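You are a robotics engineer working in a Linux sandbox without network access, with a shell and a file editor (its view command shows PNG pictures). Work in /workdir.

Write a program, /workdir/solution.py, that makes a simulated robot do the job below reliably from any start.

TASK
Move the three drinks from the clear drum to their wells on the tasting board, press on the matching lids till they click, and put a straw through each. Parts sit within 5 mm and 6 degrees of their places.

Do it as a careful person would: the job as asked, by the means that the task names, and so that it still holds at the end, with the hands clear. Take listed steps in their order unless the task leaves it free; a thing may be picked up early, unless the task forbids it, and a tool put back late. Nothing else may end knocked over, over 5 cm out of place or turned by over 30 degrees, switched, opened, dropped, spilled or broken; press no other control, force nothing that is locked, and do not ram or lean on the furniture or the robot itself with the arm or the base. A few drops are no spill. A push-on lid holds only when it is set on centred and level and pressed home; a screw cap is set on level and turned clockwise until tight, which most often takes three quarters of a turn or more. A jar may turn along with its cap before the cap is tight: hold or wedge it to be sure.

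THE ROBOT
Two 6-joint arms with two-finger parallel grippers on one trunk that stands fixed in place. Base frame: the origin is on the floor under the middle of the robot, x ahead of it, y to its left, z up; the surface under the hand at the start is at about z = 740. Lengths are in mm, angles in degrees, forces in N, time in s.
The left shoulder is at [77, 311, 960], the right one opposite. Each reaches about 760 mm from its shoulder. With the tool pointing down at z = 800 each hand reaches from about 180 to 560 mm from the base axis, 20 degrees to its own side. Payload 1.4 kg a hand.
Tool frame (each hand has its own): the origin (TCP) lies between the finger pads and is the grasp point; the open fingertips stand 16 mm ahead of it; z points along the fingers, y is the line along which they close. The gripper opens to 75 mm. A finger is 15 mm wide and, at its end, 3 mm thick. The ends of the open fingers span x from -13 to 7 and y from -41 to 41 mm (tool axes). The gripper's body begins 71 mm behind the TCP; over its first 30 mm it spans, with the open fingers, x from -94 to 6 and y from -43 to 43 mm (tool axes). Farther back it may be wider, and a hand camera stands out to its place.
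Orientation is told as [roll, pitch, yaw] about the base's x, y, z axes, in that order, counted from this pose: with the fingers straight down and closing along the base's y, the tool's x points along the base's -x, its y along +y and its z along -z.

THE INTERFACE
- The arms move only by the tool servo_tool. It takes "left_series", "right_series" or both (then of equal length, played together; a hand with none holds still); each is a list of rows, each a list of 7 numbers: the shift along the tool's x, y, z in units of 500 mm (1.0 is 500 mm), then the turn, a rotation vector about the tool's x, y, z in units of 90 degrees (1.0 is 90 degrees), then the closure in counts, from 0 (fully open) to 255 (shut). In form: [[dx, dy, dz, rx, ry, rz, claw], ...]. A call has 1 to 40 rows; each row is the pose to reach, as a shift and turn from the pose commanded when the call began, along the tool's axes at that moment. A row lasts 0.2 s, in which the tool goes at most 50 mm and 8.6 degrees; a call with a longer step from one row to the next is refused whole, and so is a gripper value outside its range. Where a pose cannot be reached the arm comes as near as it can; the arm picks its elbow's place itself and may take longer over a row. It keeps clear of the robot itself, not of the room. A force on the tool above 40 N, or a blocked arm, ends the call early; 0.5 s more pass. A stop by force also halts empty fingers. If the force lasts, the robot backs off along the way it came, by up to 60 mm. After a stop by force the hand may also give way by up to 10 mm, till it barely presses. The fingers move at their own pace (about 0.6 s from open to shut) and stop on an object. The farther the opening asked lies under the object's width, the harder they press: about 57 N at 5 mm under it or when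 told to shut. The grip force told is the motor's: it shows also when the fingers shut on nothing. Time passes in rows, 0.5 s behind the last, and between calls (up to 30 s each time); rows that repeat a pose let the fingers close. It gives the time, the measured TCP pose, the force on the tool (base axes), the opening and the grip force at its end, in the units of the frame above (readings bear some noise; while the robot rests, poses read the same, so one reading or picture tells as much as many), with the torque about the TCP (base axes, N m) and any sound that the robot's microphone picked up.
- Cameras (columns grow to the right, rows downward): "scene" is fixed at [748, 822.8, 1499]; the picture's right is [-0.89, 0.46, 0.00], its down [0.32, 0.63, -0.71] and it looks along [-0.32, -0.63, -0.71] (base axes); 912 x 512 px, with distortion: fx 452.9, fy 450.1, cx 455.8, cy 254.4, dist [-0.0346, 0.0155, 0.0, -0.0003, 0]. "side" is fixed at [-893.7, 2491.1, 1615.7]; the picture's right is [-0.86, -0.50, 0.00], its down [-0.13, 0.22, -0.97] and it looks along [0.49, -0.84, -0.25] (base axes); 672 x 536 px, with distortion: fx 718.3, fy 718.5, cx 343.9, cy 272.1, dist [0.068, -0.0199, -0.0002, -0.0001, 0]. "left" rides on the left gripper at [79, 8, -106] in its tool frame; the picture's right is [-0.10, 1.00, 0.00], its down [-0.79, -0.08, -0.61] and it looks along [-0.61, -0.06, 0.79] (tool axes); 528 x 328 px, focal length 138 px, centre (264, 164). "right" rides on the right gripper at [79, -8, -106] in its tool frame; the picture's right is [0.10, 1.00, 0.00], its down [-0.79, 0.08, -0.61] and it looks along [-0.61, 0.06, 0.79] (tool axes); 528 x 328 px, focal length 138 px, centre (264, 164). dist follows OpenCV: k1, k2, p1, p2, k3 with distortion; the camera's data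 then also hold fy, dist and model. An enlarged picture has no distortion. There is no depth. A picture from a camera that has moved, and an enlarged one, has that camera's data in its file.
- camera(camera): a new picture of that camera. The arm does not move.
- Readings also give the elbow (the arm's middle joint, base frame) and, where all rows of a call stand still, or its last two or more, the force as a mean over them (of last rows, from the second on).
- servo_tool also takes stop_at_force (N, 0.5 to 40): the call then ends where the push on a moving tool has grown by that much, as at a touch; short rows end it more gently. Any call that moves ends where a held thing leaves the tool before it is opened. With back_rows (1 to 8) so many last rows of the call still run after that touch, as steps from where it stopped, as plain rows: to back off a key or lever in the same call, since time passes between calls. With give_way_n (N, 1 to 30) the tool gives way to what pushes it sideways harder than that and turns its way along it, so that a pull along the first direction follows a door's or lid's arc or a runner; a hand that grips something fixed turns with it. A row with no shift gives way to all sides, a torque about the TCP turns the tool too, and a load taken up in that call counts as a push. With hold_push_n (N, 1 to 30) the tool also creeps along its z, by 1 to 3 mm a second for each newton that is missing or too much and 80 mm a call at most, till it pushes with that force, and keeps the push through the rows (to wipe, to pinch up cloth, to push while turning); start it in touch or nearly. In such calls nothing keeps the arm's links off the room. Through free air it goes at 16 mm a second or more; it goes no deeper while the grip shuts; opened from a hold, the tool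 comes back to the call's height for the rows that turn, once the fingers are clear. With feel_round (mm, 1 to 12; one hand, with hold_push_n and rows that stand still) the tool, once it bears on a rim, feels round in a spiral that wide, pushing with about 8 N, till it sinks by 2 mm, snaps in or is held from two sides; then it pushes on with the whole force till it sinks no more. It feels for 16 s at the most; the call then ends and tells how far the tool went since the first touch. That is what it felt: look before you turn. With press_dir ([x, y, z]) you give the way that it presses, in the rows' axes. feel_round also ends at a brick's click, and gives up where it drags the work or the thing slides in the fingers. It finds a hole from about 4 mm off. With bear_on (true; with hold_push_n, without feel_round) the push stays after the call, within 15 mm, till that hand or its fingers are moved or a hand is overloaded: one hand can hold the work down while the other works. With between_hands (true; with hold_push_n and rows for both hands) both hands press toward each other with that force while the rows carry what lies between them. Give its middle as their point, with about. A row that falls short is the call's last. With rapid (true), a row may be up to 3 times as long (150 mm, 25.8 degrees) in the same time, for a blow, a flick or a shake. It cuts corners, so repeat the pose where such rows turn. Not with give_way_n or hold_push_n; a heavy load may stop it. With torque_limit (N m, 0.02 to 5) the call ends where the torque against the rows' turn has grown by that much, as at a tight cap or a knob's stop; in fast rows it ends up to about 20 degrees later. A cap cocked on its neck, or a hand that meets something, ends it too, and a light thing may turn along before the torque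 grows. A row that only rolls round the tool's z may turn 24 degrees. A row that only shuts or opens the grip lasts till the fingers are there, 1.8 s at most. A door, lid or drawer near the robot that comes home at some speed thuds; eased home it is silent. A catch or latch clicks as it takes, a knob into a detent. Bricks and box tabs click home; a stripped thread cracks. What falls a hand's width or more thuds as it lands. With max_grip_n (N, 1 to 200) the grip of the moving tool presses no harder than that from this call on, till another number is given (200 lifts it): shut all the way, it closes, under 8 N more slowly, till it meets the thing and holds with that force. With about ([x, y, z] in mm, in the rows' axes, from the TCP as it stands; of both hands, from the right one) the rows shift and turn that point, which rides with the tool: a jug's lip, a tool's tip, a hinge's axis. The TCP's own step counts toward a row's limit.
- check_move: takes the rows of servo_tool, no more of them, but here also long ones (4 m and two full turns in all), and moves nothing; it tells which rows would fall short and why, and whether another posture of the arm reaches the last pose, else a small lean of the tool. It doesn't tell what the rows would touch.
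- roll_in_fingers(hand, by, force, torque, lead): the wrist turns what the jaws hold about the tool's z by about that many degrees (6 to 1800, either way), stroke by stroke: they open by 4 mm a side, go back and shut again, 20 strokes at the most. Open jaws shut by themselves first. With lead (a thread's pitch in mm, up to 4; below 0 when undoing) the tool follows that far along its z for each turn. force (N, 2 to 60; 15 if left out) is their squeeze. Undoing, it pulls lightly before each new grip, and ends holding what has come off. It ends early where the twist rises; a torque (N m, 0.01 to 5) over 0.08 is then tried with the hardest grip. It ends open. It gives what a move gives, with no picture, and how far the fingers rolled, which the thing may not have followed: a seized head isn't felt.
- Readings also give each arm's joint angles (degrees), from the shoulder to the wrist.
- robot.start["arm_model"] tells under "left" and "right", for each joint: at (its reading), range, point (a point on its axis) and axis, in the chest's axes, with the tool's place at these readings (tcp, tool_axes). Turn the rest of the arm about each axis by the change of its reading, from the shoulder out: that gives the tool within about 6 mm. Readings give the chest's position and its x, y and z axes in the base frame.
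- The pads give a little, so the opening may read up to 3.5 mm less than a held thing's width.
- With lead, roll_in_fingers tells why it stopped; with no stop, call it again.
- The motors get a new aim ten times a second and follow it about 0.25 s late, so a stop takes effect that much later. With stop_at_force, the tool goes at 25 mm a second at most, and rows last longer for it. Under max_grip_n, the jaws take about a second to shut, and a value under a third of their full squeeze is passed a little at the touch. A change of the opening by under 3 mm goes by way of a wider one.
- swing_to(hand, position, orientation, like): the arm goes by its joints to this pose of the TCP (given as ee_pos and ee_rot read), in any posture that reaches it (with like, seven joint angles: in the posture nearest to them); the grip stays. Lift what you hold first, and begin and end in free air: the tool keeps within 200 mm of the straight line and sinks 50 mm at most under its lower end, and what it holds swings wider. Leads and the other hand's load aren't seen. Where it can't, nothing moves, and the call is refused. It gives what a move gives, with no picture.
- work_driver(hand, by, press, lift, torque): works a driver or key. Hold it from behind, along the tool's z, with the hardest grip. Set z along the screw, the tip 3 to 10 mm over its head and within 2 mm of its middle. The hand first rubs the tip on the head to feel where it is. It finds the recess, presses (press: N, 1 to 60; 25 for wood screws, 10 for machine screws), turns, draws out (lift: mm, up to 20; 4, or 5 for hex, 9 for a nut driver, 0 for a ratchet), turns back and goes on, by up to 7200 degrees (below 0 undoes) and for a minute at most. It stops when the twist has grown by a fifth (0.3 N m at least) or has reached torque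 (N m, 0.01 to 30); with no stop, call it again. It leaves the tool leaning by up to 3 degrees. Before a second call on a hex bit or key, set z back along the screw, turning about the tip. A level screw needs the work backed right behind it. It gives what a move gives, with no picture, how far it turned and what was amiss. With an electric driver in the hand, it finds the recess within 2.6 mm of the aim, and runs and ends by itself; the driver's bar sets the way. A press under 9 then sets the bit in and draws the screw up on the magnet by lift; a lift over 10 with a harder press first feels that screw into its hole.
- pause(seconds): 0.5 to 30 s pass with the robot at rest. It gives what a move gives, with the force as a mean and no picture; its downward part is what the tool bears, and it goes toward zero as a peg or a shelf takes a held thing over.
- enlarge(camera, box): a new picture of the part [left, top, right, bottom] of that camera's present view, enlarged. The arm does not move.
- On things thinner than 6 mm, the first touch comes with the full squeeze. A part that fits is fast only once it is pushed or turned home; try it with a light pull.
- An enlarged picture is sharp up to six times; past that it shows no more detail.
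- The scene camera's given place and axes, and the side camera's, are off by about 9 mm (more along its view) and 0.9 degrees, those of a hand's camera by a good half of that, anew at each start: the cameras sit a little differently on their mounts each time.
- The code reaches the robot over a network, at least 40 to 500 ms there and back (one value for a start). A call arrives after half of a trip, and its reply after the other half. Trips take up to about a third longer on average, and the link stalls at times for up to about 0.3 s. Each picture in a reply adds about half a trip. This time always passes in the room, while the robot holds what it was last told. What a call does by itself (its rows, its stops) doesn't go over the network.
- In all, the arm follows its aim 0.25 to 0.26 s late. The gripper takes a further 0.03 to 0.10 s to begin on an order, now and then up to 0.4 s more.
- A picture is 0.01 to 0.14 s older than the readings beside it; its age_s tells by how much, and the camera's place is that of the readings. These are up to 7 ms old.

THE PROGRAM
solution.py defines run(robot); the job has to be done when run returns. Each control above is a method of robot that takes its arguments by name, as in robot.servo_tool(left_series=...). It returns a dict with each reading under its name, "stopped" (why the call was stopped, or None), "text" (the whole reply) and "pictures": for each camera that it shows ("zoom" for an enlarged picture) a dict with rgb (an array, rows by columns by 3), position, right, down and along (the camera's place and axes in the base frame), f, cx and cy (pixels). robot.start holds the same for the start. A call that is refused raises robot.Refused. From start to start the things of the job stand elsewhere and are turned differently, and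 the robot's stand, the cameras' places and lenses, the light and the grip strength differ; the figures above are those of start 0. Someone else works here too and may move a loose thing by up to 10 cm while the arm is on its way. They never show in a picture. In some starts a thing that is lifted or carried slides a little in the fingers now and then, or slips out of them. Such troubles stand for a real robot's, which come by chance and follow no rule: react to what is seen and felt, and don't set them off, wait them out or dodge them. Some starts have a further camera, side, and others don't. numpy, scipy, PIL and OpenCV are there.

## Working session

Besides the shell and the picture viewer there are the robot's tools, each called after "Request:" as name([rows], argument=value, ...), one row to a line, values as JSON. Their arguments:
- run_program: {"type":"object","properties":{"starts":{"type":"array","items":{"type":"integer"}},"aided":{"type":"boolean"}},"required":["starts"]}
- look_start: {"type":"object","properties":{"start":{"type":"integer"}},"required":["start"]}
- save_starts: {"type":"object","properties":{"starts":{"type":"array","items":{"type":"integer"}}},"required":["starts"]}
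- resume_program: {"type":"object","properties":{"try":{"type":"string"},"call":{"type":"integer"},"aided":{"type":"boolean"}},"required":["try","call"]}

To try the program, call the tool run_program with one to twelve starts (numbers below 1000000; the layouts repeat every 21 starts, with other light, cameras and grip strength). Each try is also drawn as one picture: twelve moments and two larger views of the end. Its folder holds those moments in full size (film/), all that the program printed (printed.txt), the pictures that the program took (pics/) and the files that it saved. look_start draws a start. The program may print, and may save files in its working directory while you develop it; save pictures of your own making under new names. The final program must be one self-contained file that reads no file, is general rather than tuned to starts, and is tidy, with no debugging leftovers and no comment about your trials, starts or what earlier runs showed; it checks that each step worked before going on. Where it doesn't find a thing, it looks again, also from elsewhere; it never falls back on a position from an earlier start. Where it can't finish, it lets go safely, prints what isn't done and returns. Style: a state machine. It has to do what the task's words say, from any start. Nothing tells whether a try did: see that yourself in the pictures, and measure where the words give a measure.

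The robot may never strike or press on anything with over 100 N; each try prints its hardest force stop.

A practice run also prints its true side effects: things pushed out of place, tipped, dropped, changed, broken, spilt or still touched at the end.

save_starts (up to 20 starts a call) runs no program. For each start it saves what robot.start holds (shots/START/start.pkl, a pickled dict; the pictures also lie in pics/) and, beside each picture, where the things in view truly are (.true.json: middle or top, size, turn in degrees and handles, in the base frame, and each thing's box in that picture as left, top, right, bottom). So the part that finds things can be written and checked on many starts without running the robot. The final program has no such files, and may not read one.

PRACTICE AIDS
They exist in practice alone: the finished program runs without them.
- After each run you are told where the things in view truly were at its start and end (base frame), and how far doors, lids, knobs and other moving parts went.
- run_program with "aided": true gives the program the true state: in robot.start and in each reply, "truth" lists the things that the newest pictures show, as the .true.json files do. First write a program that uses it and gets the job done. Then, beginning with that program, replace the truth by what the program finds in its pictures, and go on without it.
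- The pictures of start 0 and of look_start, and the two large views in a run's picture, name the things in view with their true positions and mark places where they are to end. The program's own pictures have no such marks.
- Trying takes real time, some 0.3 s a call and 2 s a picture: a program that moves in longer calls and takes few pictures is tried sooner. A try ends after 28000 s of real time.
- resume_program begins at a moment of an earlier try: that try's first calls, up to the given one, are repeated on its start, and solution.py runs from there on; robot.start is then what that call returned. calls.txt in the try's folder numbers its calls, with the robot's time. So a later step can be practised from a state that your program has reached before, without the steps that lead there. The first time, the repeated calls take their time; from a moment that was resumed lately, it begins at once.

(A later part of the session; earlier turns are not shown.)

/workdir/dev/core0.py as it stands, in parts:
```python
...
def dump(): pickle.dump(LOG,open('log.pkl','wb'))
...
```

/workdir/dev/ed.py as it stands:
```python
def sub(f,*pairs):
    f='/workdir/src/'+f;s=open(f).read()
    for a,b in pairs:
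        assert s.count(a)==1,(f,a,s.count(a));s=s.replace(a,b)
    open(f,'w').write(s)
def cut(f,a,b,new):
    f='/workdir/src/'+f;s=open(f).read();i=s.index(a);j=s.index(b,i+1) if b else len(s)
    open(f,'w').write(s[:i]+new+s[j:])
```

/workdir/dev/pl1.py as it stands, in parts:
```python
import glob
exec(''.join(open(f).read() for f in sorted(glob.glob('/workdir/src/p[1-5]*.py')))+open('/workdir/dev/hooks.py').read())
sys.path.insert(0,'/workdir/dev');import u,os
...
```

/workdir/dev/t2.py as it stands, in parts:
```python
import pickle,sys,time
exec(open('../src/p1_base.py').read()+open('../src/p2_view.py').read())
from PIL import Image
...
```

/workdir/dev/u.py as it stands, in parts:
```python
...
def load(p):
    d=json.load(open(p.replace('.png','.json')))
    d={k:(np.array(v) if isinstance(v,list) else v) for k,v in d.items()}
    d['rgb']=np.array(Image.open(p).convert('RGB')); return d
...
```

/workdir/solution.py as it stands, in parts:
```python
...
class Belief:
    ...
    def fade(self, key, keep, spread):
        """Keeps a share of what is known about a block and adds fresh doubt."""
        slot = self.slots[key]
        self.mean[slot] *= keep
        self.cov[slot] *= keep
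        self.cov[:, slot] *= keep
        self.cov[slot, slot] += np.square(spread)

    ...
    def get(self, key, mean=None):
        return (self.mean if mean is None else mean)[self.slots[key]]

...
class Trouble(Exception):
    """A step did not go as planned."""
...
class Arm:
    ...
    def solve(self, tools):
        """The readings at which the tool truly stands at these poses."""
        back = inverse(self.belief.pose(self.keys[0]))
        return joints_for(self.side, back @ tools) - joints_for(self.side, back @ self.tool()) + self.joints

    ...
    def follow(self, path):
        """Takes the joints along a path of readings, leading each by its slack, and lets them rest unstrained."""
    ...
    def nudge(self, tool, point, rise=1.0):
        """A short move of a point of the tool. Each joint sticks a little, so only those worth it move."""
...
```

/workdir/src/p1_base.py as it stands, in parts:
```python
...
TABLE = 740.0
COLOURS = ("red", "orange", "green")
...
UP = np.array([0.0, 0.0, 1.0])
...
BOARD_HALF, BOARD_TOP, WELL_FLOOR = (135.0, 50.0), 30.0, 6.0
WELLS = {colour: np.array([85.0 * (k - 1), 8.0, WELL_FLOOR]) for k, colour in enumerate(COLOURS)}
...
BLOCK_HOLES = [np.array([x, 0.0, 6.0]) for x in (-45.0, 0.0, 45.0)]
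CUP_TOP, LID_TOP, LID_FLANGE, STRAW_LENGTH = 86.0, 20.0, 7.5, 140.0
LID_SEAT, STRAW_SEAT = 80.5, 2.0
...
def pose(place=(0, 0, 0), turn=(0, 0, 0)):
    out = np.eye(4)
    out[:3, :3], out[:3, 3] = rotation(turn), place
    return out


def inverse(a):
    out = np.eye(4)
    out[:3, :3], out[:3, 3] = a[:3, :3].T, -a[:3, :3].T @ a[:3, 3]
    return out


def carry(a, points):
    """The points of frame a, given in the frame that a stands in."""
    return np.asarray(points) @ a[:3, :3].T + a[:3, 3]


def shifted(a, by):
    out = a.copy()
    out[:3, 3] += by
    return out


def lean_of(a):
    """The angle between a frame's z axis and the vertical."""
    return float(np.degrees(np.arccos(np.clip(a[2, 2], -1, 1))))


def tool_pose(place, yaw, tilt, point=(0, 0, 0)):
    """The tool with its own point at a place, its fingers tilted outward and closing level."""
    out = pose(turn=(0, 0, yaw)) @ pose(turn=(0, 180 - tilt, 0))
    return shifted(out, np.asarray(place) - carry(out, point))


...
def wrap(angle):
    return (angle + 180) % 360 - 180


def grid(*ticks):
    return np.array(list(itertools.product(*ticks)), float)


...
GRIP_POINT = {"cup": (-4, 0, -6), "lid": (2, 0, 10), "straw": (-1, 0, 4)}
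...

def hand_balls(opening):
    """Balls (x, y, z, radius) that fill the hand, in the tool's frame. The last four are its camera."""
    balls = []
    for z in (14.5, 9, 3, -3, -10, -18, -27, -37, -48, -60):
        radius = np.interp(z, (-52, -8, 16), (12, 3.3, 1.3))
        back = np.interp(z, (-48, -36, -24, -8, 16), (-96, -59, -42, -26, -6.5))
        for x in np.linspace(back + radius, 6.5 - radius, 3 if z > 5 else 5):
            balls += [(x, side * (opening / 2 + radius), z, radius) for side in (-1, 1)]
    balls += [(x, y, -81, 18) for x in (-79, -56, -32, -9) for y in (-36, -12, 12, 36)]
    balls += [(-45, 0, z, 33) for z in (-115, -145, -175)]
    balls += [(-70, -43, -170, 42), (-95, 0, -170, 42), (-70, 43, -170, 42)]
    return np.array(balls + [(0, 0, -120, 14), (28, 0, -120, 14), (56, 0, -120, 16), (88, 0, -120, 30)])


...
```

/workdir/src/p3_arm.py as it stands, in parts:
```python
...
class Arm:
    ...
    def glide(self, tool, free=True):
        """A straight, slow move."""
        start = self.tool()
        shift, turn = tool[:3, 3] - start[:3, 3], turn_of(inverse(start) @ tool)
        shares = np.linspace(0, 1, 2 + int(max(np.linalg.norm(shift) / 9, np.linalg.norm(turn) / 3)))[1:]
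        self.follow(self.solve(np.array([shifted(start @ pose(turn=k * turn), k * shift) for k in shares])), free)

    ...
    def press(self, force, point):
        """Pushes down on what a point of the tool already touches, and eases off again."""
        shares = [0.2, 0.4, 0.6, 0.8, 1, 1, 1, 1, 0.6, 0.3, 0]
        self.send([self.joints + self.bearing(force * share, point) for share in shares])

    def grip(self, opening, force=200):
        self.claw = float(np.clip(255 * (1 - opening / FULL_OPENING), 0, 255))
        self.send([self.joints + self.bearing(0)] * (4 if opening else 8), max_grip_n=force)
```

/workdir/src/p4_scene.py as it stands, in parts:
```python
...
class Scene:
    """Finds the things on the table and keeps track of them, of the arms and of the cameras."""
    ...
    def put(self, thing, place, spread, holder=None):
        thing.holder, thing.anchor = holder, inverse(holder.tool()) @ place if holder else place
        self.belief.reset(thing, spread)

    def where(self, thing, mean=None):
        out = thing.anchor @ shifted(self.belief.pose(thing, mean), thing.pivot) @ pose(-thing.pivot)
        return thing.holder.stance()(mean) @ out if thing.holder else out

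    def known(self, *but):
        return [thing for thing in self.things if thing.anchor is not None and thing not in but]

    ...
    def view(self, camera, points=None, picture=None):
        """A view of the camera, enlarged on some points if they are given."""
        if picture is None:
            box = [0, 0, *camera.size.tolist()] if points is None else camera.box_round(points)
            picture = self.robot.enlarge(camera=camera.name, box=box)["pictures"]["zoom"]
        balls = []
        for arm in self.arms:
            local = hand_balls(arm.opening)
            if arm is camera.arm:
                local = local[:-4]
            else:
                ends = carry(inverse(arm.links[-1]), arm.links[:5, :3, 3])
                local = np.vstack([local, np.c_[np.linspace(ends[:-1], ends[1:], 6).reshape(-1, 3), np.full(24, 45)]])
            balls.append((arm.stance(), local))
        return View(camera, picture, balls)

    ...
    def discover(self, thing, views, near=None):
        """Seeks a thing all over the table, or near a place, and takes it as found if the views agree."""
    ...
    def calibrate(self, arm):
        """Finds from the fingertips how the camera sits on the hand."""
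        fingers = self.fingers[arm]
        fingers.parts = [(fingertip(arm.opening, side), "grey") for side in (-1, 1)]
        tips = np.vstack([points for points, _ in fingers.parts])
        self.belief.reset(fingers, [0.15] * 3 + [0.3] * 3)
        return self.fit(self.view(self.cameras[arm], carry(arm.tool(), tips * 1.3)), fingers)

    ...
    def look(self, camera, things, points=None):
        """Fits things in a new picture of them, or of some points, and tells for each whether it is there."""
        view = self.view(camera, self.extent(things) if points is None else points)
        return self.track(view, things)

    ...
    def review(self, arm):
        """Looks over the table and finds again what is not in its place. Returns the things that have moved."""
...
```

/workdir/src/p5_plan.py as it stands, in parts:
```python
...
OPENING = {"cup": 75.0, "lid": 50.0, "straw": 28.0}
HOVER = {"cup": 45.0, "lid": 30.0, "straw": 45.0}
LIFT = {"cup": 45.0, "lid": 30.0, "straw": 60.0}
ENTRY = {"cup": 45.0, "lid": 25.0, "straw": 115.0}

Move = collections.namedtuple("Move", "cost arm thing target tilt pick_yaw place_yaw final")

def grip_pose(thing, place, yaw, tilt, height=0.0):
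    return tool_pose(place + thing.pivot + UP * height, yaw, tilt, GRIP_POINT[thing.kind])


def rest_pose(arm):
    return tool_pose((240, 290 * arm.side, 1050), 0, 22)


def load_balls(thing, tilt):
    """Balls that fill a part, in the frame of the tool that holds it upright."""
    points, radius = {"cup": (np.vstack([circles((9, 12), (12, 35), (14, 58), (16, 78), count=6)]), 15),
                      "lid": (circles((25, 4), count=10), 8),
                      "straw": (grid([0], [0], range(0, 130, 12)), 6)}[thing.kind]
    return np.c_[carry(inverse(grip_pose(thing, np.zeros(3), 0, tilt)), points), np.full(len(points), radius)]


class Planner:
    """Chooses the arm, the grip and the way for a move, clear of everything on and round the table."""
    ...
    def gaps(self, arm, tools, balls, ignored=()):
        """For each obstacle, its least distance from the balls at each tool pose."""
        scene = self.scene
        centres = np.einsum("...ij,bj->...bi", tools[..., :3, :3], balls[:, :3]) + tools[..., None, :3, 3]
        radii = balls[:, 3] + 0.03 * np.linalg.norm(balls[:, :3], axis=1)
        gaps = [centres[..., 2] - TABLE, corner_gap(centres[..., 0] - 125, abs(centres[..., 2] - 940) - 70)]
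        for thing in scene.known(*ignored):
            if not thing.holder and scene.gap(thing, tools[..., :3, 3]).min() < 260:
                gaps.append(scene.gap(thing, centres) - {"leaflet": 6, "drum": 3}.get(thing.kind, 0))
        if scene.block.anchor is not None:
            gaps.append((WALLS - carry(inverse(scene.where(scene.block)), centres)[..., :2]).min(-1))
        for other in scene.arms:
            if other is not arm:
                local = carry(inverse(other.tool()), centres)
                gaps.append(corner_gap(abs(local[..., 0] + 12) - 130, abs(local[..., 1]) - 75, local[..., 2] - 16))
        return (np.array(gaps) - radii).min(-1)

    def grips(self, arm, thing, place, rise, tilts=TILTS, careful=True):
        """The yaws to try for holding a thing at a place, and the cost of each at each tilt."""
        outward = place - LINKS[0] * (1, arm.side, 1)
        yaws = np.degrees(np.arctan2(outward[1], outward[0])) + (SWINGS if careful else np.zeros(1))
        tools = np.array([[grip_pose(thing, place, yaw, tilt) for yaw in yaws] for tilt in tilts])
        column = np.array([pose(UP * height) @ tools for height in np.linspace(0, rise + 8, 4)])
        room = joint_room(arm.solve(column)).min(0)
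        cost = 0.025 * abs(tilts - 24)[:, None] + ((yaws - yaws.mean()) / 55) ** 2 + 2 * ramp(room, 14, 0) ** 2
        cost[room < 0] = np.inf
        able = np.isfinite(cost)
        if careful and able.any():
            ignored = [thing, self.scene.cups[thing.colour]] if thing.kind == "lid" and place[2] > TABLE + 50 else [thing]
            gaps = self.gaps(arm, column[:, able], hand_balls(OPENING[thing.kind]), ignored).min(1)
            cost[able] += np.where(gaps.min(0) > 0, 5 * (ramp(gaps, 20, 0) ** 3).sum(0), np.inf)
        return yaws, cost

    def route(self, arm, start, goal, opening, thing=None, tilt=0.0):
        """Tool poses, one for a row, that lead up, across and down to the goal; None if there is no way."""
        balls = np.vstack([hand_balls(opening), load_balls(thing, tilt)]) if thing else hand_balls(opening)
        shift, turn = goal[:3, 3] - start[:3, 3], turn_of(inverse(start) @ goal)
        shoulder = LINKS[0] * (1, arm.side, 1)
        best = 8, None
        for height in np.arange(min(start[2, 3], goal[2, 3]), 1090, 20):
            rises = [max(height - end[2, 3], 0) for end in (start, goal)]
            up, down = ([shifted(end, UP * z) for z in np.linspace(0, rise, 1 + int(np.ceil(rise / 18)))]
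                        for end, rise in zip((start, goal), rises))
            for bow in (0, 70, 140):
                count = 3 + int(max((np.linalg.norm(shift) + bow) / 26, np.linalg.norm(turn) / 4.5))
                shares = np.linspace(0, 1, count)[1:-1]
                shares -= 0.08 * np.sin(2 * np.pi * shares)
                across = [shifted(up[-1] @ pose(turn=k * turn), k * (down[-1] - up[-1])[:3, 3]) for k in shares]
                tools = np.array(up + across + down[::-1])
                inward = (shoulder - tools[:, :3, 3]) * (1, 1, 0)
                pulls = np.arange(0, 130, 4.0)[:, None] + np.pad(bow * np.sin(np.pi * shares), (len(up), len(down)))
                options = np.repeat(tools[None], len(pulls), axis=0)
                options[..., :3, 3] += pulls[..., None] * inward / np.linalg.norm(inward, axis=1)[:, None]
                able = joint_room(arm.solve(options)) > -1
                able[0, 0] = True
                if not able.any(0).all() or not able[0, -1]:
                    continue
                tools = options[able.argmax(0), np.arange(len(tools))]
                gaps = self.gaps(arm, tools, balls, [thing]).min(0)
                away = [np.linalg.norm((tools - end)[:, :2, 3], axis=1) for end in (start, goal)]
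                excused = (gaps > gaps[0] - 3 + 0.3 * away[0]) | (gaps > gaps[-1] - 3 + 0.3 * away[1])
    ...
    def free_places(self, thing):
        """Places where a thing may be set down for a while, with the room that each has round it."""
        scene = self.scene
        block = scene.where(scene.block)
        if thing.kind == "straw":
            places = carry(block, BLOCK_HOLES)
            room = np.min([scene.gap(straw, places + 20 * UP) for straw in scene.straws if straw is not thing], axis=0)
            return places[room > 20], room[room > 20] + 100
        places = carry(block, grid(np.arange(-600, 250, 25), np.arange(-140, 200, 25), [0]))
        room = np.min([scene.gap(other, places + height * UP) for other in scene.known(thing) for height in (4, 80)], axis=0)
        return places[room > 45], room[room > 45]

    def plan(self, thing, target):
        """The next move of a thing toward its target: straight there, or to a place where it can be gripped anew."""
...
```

View /workdir/pics/a.png

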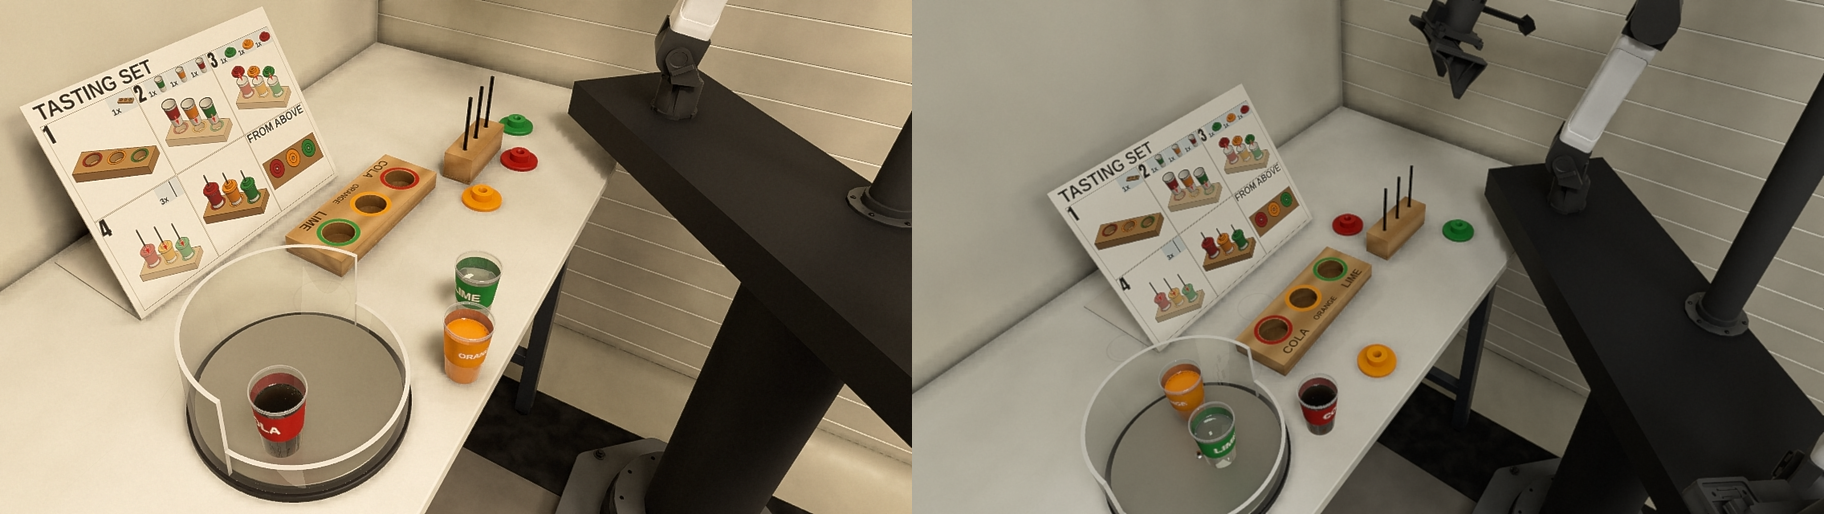

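```bash
cd /workdir && cd dev && python3 - <<'E'
from ed import *
sub('p1_base.py',('def hand_balls(opening):','def hand_balls(opening, hand):'),('(88, 0, -120, 30)','(88, 9 * hand, -120, 20)'),('(56, 0, -120, 16)','(56, 5 * hand, -120, 14)'))
sub('p4_scene.py',('hand_balls(arm.opening)','hand_balls(arm.opening, arm.side)'))
sub('p5_plan.py',('hand_balls(OPENING[thing.kind])','hand_balls(OPENING[thing.kind], arm.side)'),
('''        balls = np.vstack([hand_balls(opening), load_balls(thing, tilt)]) if thing else hand_balls(opening)
''','''        balls = np.vstack([hand_balls(opening, arm.side), *([load_balls(thing, tilt)] if thing else [])])
'''),
('0.03 * np.linalg.norm(balls','0.02 * np.linalg.norm(balls'),
('''                pulls = np.arange(0, 130, 4.0)[:, None] + np.pad(bow * np.sin(np.pi * shares), (len(up), len(down)))
                options = np.repeat(tools[None], len(pulls), axis=0)
''','''                pulls = PULLS[:, None] + np.pad(bow * np.sin(np.pi * shares), (len(up), len(down)))
                options = tools @ LEANS[:, None]
'''),
('''Move = coll''','''# What brings a pose on the way within reach: first a little more tilt, then a pull toward the shoulder.
LEANS = np.array([pose(turn=(0, -1.5 * min(k, 7), 0)) for k in range(40)])
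PULLS = 4.0 * np.maximum(np.arange(40) - 7, 0)

Move = coll'''),('np.arange(-600, 250, 25)','np.arange(-780, 250, 25)'))
E
cd .. && cat > src/p6_job.py <<'E'


# ---------------------------------------------------------------- the job

WIDTH = {"cup": 60.0, "lid": 33.4, "straw": 7.0}
SQUEEZE = {"cup": 20, "lid": 40, "straw": 40}
WEIGHT = {"cup": 1.2, "lid": 0.1, "straw": 0.1}
SEAT = {"cup": 0.0, "lid": LID_SEAT, "straw": STRAW_SEAT}
# How far over its seat a part first meets what it goes into.
MOUTH = {"cup": BOARD_TOP - WELL_FLOOR, "lid": CUP_TOP - LID_SEAT, "straw": LID_SEAT + LID_TOP - STRAW_SEAT}


class Job:
    """The state machine. Each state is a method that does one step and returns the next state."""

    def __init__(self, robot):
        self.robot, self.scene = robot, Scene(robot)
        self.planner = Planner(self.scene)
        self.placed = {}
        self.move = self.colour = None
        self.troubles = 0

    def run(self):
        state = self.survey
        while state:
            try:
                state = state()
            except Trouble as trouble:
                print(f"{state.__name__}: {trouble}")
                self.troubles += 1
                state = None

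    # ---- moves

    def travel(self, arm, goal, thing=None):
        tools = self.planner.route(arm, arm.tool(), goal, arm.opening, thing, self.move.tilt if thing else 0)
        if tools is None:
            raise Trouble(f"no clear way for the {arm.name} hand")
        arm.follow(arm.solve(tools))

    def rest(self, arm):
        if np.linalg.norm((arm.tool() - rest_pose(arm))[:3, 3]) > 40:
            self.travel(arm, rest_pose(arm))

    def held_goal(self, height):
        """The tool pose that sets the held part upright over its target, and the part's foot in the tool."""
        move = self.move
        tool, part = move.arm.tool(), self.scene.where(move.thing)
        foot = (inverse(tool) @ part)[:3, 3]
        goal = pose(turn=np.degrees(np.cross(part[:3, 2], UP))) @ tool
        goal = pose(turn=UP * wrap(move.place_yaw - np.degrees(np.arctan2(-goal[0, 1], goal[1, 1])))) @ goal
        return shifted(goal, self.target() + UP * height - carry(goal, foot)), foot

    def seat(self, kind, colour):
        scene = self.scene
        if kind == "cup":
            return carry(scene.where(scene.board), WELLS[colour])
        under = (scene.cups if kind == "lid" else scene.lids)[colour]
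        return scene.where(under)[:3, 3] + UP * (SEAT[kind] - SEAT[under.kind])

    def target(self):
        return self.seat(self.move.thing.kind, self.colour) if self.move.final else self.move.target

    def supports(self):
        scene = self.scene
        if not self.move.final:
            return [scene.block] if self.move.thing.kind == "straw" else []
        return {"cup": [scene.board], "lid": [scene.cups[self.colour]], "straw": [scene.lids[self.colour]]}[self.move.thing.kind]

    # ---- states

    def survey(self):
        scene = self.scene
        views = [scene.view(camera, picture=self.robot.start["pictures"][camera.name]) for camera in scene.cameras.values()]
        for arm in scene.arms:
            self.travel(arm, rest_pose(arm))
            scene.calibrate(arm)
            views.append(scene.view(scene.cameras[arm]))
        views.insert(0, scene.view(scene.overhead, grid((150, 850), (-550, 650), (TABLE, 900))))
        for arm in scene.arms:
            self.travel(arm, tool_pose((370, 130 * arm.side, 1060), -8 * arm.side, 38))
            scene.calibrate(arm)
            views.append(scene.view(scene.cameras[arm]))
            self.rest(arm)
        for thing in scene.things:
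            if thing.kind != "straw" and not scene.discover(thing, views):
                raise Trouble(f"the {thing.name} is not to be seen")
        for straw, hole in zip(scene.straws, BLOCK_HOLES):
            scene.put(straw, scene.where(scene.block) @ pose(hole), [3, 3, 0.3, 0.6, 0.6, 0])
        return self.choose

    def choose(self):
        scene = self.scene
        for kind in SEAT:
            colours = [colour for colour in COLOURS if (kind, colour) not in self.placed]
            if not colours:
                continue
            options = []
            for colour in sorted(colours, key=lambda colour: -np.linalg.norm(self.seat(kind, colour))):
                things = [thing for thing in scene.known(*self.placed.values()) if thing.kind == kind and thing.colour in (None, colour)]
                options += [(move, colour) for move in (self.planner.plan(thing, self.seat(kind, colour)) for thing in things) if move]
                if any(move.cost < 8 for move, _ in options):
                    break
            if not options:
                raise Trouble(f"no way to move a {kind}")
            self.move, self.colour = min(options, key=lambda option: option[0].cost)
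            return self.reach
        return self.finish

    def reach(self):
        scene, move = self.scene, self.move
        arm, thing = move.arm, move.thing
        for other in scene.arms:
            if other is not arm:
                self.rest(other)
        if abs(arm.opening - OPENING[thing.kind]) > 3:
            arm.grip(OPENING[thing.kind])
        self.travel(arm, grip_pose(thing, scene.where(thing)[:3, 3], move.pick_yaw, move.tilt, HOVER[thing.kind]))
        return self.choose if scene.review(arm) else self.grasp

    def grasp(self):
        scene, move = self.scene, self.move
        arm, thing, point = move.arm, move.thing, GRIP_POINT[move.thing.kind]

        def goal(height):
            return grip_pose(thing, carry(scene.where(thing), thing.pivot) - thing.pivot, move.pick_yaw, move.tilt, height)
        for height in (HOVER[thing.kind] - 15, 0):
            if not scene.look(scene.cameras[arm], [thing])[thing]:
                raise Trouble(f"the {thing.name} is not under the hand")
            if height or thing.kind != "lid":
                arm.glide(goal(height + 2))
            else:
                arm.nudge(goal(4), point)
            for _ in range(4):
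                scene.look(scene.cameras[arm], [thing])
                miss = carry(goal(height), point) - carry(arm.tool(), point)
                if np.linalg.norm(miss * (1, 1, 0.4 if height else 1)) < 1.4:
                    break
                arm.nudge(goal(height), point)
        arm.grip(0, SQUEEZE[thing.kind])
        if abs(arm.opening - WIDTH[thing.kind] + 1.5) > 4:
            raise Trouble(f"the fingers missed the {thing.name}")
        tool, part = arm.tool(), scene.where(thing)
        across = (carry(inverse(tool) @ part, thing.pivot))[1]
        scene.put(thing, shifted(part, -across * tool[:3, 1]), [1.5, 1.5, 1.5, 3, 3, 0], arm)
        arm.weight = WEIGHT[thing.kind]
        arm.glide(shifted(tool, UP * LIFT[thing.kind]), free=False)
        return self.bring

    def bring(self):
        scene, move = self.scene, self.move
        arm, thing = move.arm, move.thing
        if not scene.look(scene.cameras[arm], [thing])[thing]:
            raise Trouble(f"the {thing.name} is not in the hand")
        self.travel(arm, self.held_goal(ENTRY[thing.kind])[0], thing)
        scene.belief.fade(thing, 1, [1, 1, 1, 1.5, 1.5, 0])
        return self.bring if scene.review(arm) else self.line_up

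    def line_up(self):
        scene, move = self.scene, self.move
        arm, thing = move.arm, move.thing
        things = [*self.supports(), thing]
        height = 6 + (MOUTH[thing.kind] if move.final else 0)
        scene.look(scene.overhead, things)
        for _ in range(8):
            scene.look(scene.cameras[arm], things)
            goal, foot = self.held_goal(height)
            miss = carry(goal, foot) - carry(arm.tool(), foot)
            if np.linalg.norm(miss * (1, 1, 0.25)) < 1.0:
                break
            arm.nudge(goal, foot, 0.5)
        return self.set_down

    def set_down(self):
        scene, move = self.scene, self.move
        arm, thing = move.arm, move.thing
        things = [*self.supports(), thing]
        if thing.kind != "lid" and move.final:
            arm.nudge(*self.held_goal(MOUTH[thing.kind] - 8), free=False)
            scene.look(scene.cameras[arm], things)
            arm.glide(self.held_goal(-2)[0], free=False)
            scene.look(scene.cameras[arm], things)
        goal, foot = self.held_goal(-4)
        arm.nudge(goal, foot, free=False)
        scene.look(scene.cameras[arm], things)
        arm.weight = 0
        arm.clicked = False
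        for force in (4, 8, 12, 16, 20, 25, 30) if thing.kind == "lid" and move.final else (3,):
            arm.press(force, foot)
            scene.look(scene.cameras[arm], things)
            if arm.clicked:
                break
        return self.let_go

    def let_go(self):
        scene, move = self.scene, self.move
        arm, thing = move.arm, move.thing
        arm.grip(OPENING[thing.kind])
        scene.put(thing, pose(self.target()), [2.5, 2.5, 2, 2, 2, 0])
        arm.glide(shifted(arm.tool(), UP * HOVER[thing.kind]))
        return self.check

    def check(self):
        scene, move = self.scene, self.move
        arm, thing = move.arm, move.thing
        for camera in (scene.cameras[arm], scene.overhead):
            scene.look(camera, [*self.supports(), thing])
        part = scene.where(thing)
        self.note_check(thing, part[:3, 3] - self.target(), lean_of(part))  #DEV
        scene.put(thing, pose([*part[:2, 3], self.target()[2]]), [1, 1, 0.3, 0.2, 0.2, 0])
        if move.final:
            self.placed[thing.kind, self.colour] = thing
        return self.choose

    def finish(self):
        for arm in self.scene.arms:
            self.rest(arm)


def run(robot):
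    Job(robot).run()
E
cat > dev/trace.py <<'E'


# ---- development tracing
import pickle as _pickle, time as _time, traceback as _tb
def run(robot):
    np.set_printoptions(precision=1,suppress=True,linewidth=220)
    out=open('trace.txt','w');N=[0];last={'truth':None,'t':0};notes=[];REC=[]
    def log(*a): print(*a,file=out,flush=True)
    class Rec:
        start=robot.start;Refused=robot.Refused
        def __getattr__(s,k):
            def f(**kw):
                r=getattr(robot,k)(**kw);N[0]+=1;last['t']=r.get('t',last['t'])
                if k=='enlarge': last['truth']=r.get('truth')
                q=dict(r)
                if r.get('pictures'): q['pictures']={c:dict(p,rgb=cv2.imencode('.png',p['rgb'])[1]) for c,p in r['pictures'].items()}
                REC.append((k,kw,q))
                if k=='servo_tool':
                    extra=[l for l in r['text'].split('\n') if not l.startswith(('t:','left','right','chest','truth'))]
                    if extra: log('   TEXT',N[0],' / '.join(extra)[:400])
                return r
            return f
    job=Job(Rec());S=job.scene
    def true_of(t):
        T=last['truth'] or [];w=S.where(t)
        c=[x for x in T if x['name'].replace('taster ','').replace('tasting ','').replace('black steel ','')==t.name]
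        if not c: return None
        m=carry(w,UP*{'cup':43,'lid':10,'straw':70,'board':15}[t.kind]);x=min(c,key=lambda x:np.linalg.norm(x['centre']-m))
        return f"err{m-x['centre']} tilt {lean_of(w):.1f}/{x.get('tilt')}"
    Scene.note=lambda s,v,t,o,E,inl,sc,sh,su:notes.append((t,sc,sh,su,len(E)))
    Scene.note_peak=lambda s,t,p,turn,v:log('   peak',t.name,p,turn,round(float(v),1))
    Scene.note_seen=lambda s,t,seen:log('     seen',seen)
    def chk(s,t,d,l): log('CHECK',t.name,d,round(l,1))
    Job.note_check=chk
    def wrap_(cls,name,after=None,before=None):
        f=getattr(cls,name)
        def g(s,*a,**k):
            if before: before(s,*a,**k)
            r=f(s,*a,**k)
            if after: after(s,r,*a,**k)
            return r
        g.__name__=name;setattr(cls,name,g)
    def tracked(s,r,v,things):
        n={x[0]:x for x in notes};notes.clear();wide=len(things)>4
        log(f'  {N[0]} look {v.camera.name}:',' | '.join(f"{t.name} {r[t]}"+(' %.2f %.2f %.0f n%d'%n[t][1:] if t in n else '')+('' if wide else ' '+(true_of(t) or '')) for t in things if not wide or r[t] is False),f'({list(r.values()).count(True)} ok)' if wide else '')
    wrap_(Scene,'track',tracked,lambda *a:notes.clear())
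    def rel(a):
        m=job.move
        if not m or m.arm is not a: return ''
        if m.thing.holder: return f'part-target {S.where(m.thing)[:3,3]-job.target()} lean {lean_of(S.where(m.thing)):.1f}'
        return f'grip-part {carry(a.tool(),GRIP_POINT[m.thing.kind])-carry(S.where(m.thing),m.thing.pivot)}'
    for nm in('nudge','glide','press','grip'):
        wrap_(Arm,nm,lambda a,r,*x,nm=nm,**k:log(f'  {N[0]} {nm}',x[0] if nm in('press','grip') else '',rel(a),'F',a.reply[a.name+'_wrist_force'],'w',a.opening))
    wrap_(Job,'travel',lambda j,r,a,*x,**k:log(f'  {N[0]} travel',a.name,a.tool()[:3,3],rel(a),'w',a.opening))
    for nm in list(vars(Job))[list(vars(Job)).index('survey'):]:
        if callable(getattr(Job,nm)) and not nm.startswith(('_','note')):
            wrap_(Job,nm,None,lambda j,nm=nm:log(f"{nm.upper()} call {N[0]} t {last['t']}",f'{j.move.thing.name}->{j.colour} {j.move.arm.name} tilt {j.move.tilt} yaws {j.move.pick_yaw:.0f} {j.move.place_yaw:.0f} cost {j.move.cost:.1f} final {j.move.final}' if nm=='reach' else ''))
    import builtins
    def pr(*a,**k):
        builtins.print(*a,**k)
        if 'file' not in k: builtins.print('PRINT',*a,file=out,flush=True)
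    globals()['print']=pr
    try: job.run()
    finally: _pickle.dump((robot.start,REC),open('rec.pkl','wb'))
E
cat > build.sh <<'E'
#!/bin/bash
cd /workdir
if [ "$1" = final ]; then cat src/p[1-6]*.py | grep -v '#DEV' > solution.py; else cat src/p[1-6]*.py dev/trace.py > solution.py; fi
python3 -m py_compile solution.py && wc -l solution.py
E
chmod +x build.sh; python3 - <<'E'
import sys;sys.path.insert(0,'/workdir/dev')
from ed import *
sub('p5_plan.py',('local = carry(inverse(other.tool()), centres)','local = carry(inverse(rest_pose(other)), centres)'))
E
./build.sh; python3 - <<'E'
import pickle
for s in range(21):
    st=pickle.load(open(f'/workdir/shots/{s}/start.pkl','rb'));print(s,[round(x) for x in st['left_ee_pos']],[round(x) for x in st['right_ee_pos']],end=' ; ')
E
```

```text
1289 solution.py
0 [269, 456, 960] [298, -149, 963] ; 1 [300, 148, 1021] [321, -96, 963] ; 2 [262, 457, 1006] [297, -153, 984] ; 3 [267, -42, 968] [282, -345, 1017] ; 4 [274, 438, 959] [353, -240, 990] ; 5 [267, 450, 992] [349, -187, 963] ; 6 [287, 423, 960] [340, -201, 964] ; 7 [322, 98, 963] [309, -245, 962] ; 8 [256, 461, 960] [254, -98, 1024] ; 9 [283, 424, 960] [345, -193, 963] ; 10 [273, 38, 965] [321, -231, 963] ; 11 [286, 423, 988] [288, -168, 1004] ; 12 [268, 449, 960] [303, -140, 990] ; 13 [279, 431, 962] [325, -224, 963] ; 14 [262, 460, 962] [349, -183, 964] ; 15 [322, 81, 966] [302, -257, 1002] ; 16 [322, 82, 965] [335, -208, 964] ; 17 [314, 348, 960] [296, -393, 963] ; 18 [322, 83, 965] [292, -164, 1028] ; 19 [275, 437, 961] [355, -235, 964] ; 20 [304, 138, 964] [248, -106, 1024] ; 
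```

Request:
run_program(starts=[12], aided=true)

```text
start 12: the program ran to its end; ended at 627 s after 420 calls; force stops 0; side effects: none; picture: runs/013_start12/film.png
truly, at the start (base frame, mm): tasting board middle [435.0, 165.0, 755.0], turned -169.0 degrees; cola taster cup middle [329.0, 334.0, 783.0], turned -156.0 degrees; black steel straw middle [480.0, -85.0, 816.0], turned -90.0 degrees; orange taster cup middle [501.0, 485.0, 797.0], turned 97.0 degrees; black steel straw middle [480.0, -130.0, 816.0], turned -90.0 degrees; lime taster cup middle [440.0, 390.0, 797.0], turned -87.0 degrees; black steel straw middle [480.0, -175.0, 816.0], turned -90.0 degrees; red taster lid middle [347.0, 24.0, 750.0], turned -21.0 degrees; orange taster lid middle [332.0, -86.0, 750.0], turned 92.0 degrees; green taster lid middle [585.0, 33.0, 750.0], turned -3.0 degrees
truly, at the end (base frame, mm): tasting board middle [435.0, 165.0, 755.0], turned -169.0 degrees; cola taster cup middle [522.0, 173.0, 791.0], turned 169.0 degrees; black steel straw middle [521.0, 172.0, 822.0], turned -62.0 degrees; orange taster cup middle [438.0, 156.0, 791.0], turned 40.0 degrees; black steel straw middle [439.0, 155.0, 822.0], turned -65.0 degrees; lime taster cup middle [354.0, 139.0, 791.0], turned -116.0 degrees; black steel straw middle [355.0, 140.0, 822.0], turned -50.0 degrees; red taster lid middle [522.0, 173.0, 839.0], turned 3.0 degrees; orange taster lid middle [438.0, 156.0, 839.0], turned 127.0 degrees; green taster lid middle [354.0, 139.0, 839.0], turned -20.0 degrees
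```

```bash
cd /workdir && wc runs/013*/trace.txt; head -90 runs/013*/trace.txt | cut -c1-230
```

```text
  520  7772 40429 runs/013_start12/trace.txt
SURVEY call 0 t 0 
  1 travel left [ 237.5  291.3 1049.4]  w 75.1
  4 travel right [ 238.6 -288.1 1050.5]  w 75.1
  8 travel left [ 370.6  128.  1061.2]  w 75.1
  11 travel left [ 241.   291.  1050.3]  w 75.1
  12 travel right [ 371.6 -128.6 1058.2]  w 75.1
  15 travel right [ 237.9 -290.5 1051.8]  w 75.1
   peak board [438. 160. 740.] 192 4.3
     seen [True, True, True, True, True, True, True]
   peak block [ 474. -132.  740.] -90.0 7.5
     seen [True, True, True, True, True, True, True]
   peak green lid [578.  32. 740.] 0 5.6
     seen [True, True, True, None, None, True, True]
   peak red lid [342.  24. 740.] 0 5.7
     seen [True, True, True, True, True, None, None]
   peak orange lid [326. -88. 740.] 0 4.6
     seen [True, True, True, True, True, None, None]
   peak leaflet [662. 144. 740.] 0 4.2
   peak drum [442. 440. 740.] 0 5.1
   peak lime cup [438. 400. 740.] 0 2.6
     seen [True, True, True, True, True, None, True]
   peak cola cup [322. 332. 740.] 0 3.3
     seen [True, True, True, True, True, None, True]
   peak orange cup [498. 488. 740.] 0 1.6
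     seen [True, True, True, True, False, True, True]
CHOOSE call 15 t 24.6 
REACH call 15 t 24.6 cola cup->red left tilt 24.0 yaws 21 -16 cost 0.1 final True
  16 travel left [322.8 334.1 865.7] grip-part [-0.1 -1.  46.7] w 75.1
  18 look left:  (5 ok)
  18 look scene:  (8 ok)
GRASP call 18 t 42.2 
  19 look left: cola cup True 0.87 0.89 4 n90 err[-4.7  1.8 -0. ] tilt 0.0/0 
  20 glide  grip-part [ 0.9 -0.9 32.6] F [-0.9, -0.4, -0.7] w 75.1
  21 look left: cola cup True 0.84 0.88 1 n90 err[-4.6  1.8 -0. ] tilt 0.0/0 
  22 nudge  grip-part [-0.1 -0.3 29.3] F [-0.6, -0.1, -0.7] w 75.1
  23 look left: cola cup True 0.85 0.91 1 n90 err[-4.6  1.8 -0. ] tilt 0.0/0 
  24 look left: cola cup True 0.84 0.90 0 n90 err[-4.6  1.7 -0.1] tilt 0.0/0 
  25 glide  grip-part [ 1.  -1.1  2.5] F [1.3, 0.5, 0.5] w 75.1
  26 look left: cola cup True 0.80 0.88 4 n90 err[-4.5  1.5 -0.1] tilt 0.0/0 
  27 nudge  grip-part [0.2 0.5 1.3] F [-1.0, -0.4, 0.8] w 75.1
  28 look left: cola cup True 0.74 0.87 1 n90 err[-4.6  1.5 -0.1] tilt 0.0/0 
  29 nudge  grip-part [-0.6  0.2 -0.5] F [-0.8, 0.2, 0.9] w 75.1
  30 look left: cola cup True 0.74 0.88 1 n90 err[-4.5  1.5 -0.1] tilt 0.0/0 
  31 grip 0 grip-part [-0.6  0.8 -0.8] F [-1.2, -1.3, 1.4] w 55.8
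  32 glide  part-target [-193.7  163.3   36.6] lean 0.3 F [-0.3, -0.1, -2.0] w 55.4
BRING call 32 t 62.0 
  33 look left: cola cup True 0.82 0.75 3 n73 err[-2.7  2.9 -1.9] tilt 3.4/0 
  34 travel left [513.3 175.8 863. ] part-target [-1.   2.9 36.5] lean 0.5 w 55.4
  36 look left:  (3 ok)
  36 look scene:  (6 ok)
LINE_UP call 36 t 67.6 
  37 look scene: board True 0.86 0.82 2 n329 err[-4.4 -0.2  0.4] tilt 0.1/0 | cola cup True 0.83 0.78 6 n59 err[-5.3 -0.4  0.5] tilt 1.8/2 
  38 look left: board True 0.84 0.91 2 n155 err[-4.7 -0.2  0.4] tilt 0.1/0 | cola cup True 0.73 0.67 3 n73 err[-5.5 -1.  -0.2] tilt 1.9/2 
  39 nudge  part-target [ 1.8 -0.3 30.8] lean 1.2 F [1.9, 0.1, -1.7] w 55.4
  40 look left: board True 0.86 0.90 0 n147 err[-4.7 -0.2  0.4] tilt 0.1/0 | cola cup True 0.66 0.67 1 n75 err[-4.9 -0.5  0. ] tilt 1.0/2 
  41 nudge  part-target [ 2.2  0.4 30.8] lean 1.0 F [4.0, -2.0, 0.0] w 55.4
  42 look left: board True 0.86 0.86 6 n151 err[-4.6  0.1  0.4] tilt 0.1/0 | cola cup True 0.66 0.72 1 n75 err[-4.8  0.   0. ] tilt 0.8/2 
  43 nudge  part-target [-0.1  0.8 30.2] lean 1.3 F [-0.9, 0.2, -1.2] w 55.4
  44 look left: board True 0.85 0.87 1 n150 err[-4.6  0.2  0.4] tilt 0.1/0 | cola cup True 0.68 0.70 1 n76 err[-4.7 -0.3 -0.7] tilt 1.1/2 
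SET_DOWN call 44 t 76.4 
  45 nudge  part-target [ 0.9  0.  16.1] lean 1.7 F [2.3, -1.7, -1.5] w 55.4
  46 look left: board True 0.84 0.88 2 n150 err[-4.6  0.3  0.4] tilt 0.1/0 | cola cup True 0.65 0.70 1 n76 err[-4.2 -0.1 -0.9] tilt 1.5/3 
  47 glide  part-target [ 1.8 -0.1  1.7] lean 0.2 F [-1.8, 0.3, -1.6] w 55.4
  48 look left: board True 0.84 0.92 3 n154 err[-4.5  0.3  0.4] tilt 0.1/0 | cola cup True 0.56 0.75 1 n76 err[-4.2 -0.1 -1.2] tilt 0.5/1 
  49 nudge  part-target [3.  0.3 1.1] lean 0.4 F [-1.4, -0.4, 0.1] w 55.8
  50 look left: board True 0.84 0.89 2 n153 err[-4.6  0.3  0.4] tilt 0.1/0 | cola cup True 0.56 0.78 0 n76 err[-3.5 -0.2 -0.5] tilt 0.6/2 
  51 press 3 part-target [3.5 0.3 1.2] lean 0.6 F [-3.2, 0.6, -0.5] w 55.4
  52 look left: board True 0.84 0.89 0 n149 err[-4.6  0.4  0.4] tilt 0.1/0 | cola cup True 0.57 0.75 0 n76 err[-3.4 -0.  -0.5] tilt 0.8/2 
LET_GO call 52 t 87.4 
  53 grip 75.0 part-target [3.9 0.2 1.3] lean 0.8 F [-2.0, 0.4, -1.1] w 74.5
  54 glide  grip-part [ 0.9  2.4 46.5] F [-2.7, 0.6, -2.4] w 74.5
CHECK call 54 t 92.3 
  55 look left: board True 0.85 0.94 4 n146 err[-5.9  0.2  0.4] tilt 0.2/0 | cola cup True 0.74 0.82 1 n90 err[-5.7  0.3 -1. ] tilt 0.5/0 
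  56 look scene: board True 0.87 0.82 1 n321 err[-5.3  0.1  0.4] tilt 0.1/0 | cola cup True 0.74 0.83 9 n75 err[-6.1  0.5  0. ] tilt 0.3/0 
CHECK cola cup [1.1 0.  1.7] 0.3
CHOOSE call 56 t 92.3 
REACH call 56 t 92.3 orange cup->orange left tilt 36.0 yaws 36 -21 cost 1.1 final True
  57 travel left [492.3 487.3 872.8] grip-part [-4.3  0.9 40.3] w 74.5
  59 look left:  (2 ok)
  59 look scene:  (8 ok)
GRASP call 59 t 98.7 
  60 look left: orange cup True 0.49 0.89 0 n90 err[-4.4  2.9 -0.1] tilt 0.0/0 
  61 glide  grip-part [ 1.9  0.6 34.3] F [3.1, 0.7, 1.0] w 74.5
  62 look left: orange cup True 0.51 0.90 2 n90 err[-4.3  2.8 -0.1] tilt 0.0/0 
  63 nudge  grip-part [-1.5 -0.4 30.8] F [-0.3, -0.7, -0.3] w 74.5
  64 look left: orange cup True 0.50 0.89 1 n90 err[-4.4  2.8 -0.1] tilt 0.0/0 
  65 look left: orange cup True 0.50 0.88 0 n90 err[-4.3  2.8 -0.1] tilt 0.0/0 
  66 glide  grip-part [-3.1  1.  -1.6] F [0.4, -0.4, -0.3] w 74.5
  67 look left: orange cup True 0.42 0.76 3 n90 err[-4.4  2.9 -0.1] tilt 0.0/0 
  68 nudge  grip-part [ 0.2 -0.3 -1. ] F [1.8, 0.5, -0.6] w 74.5
```

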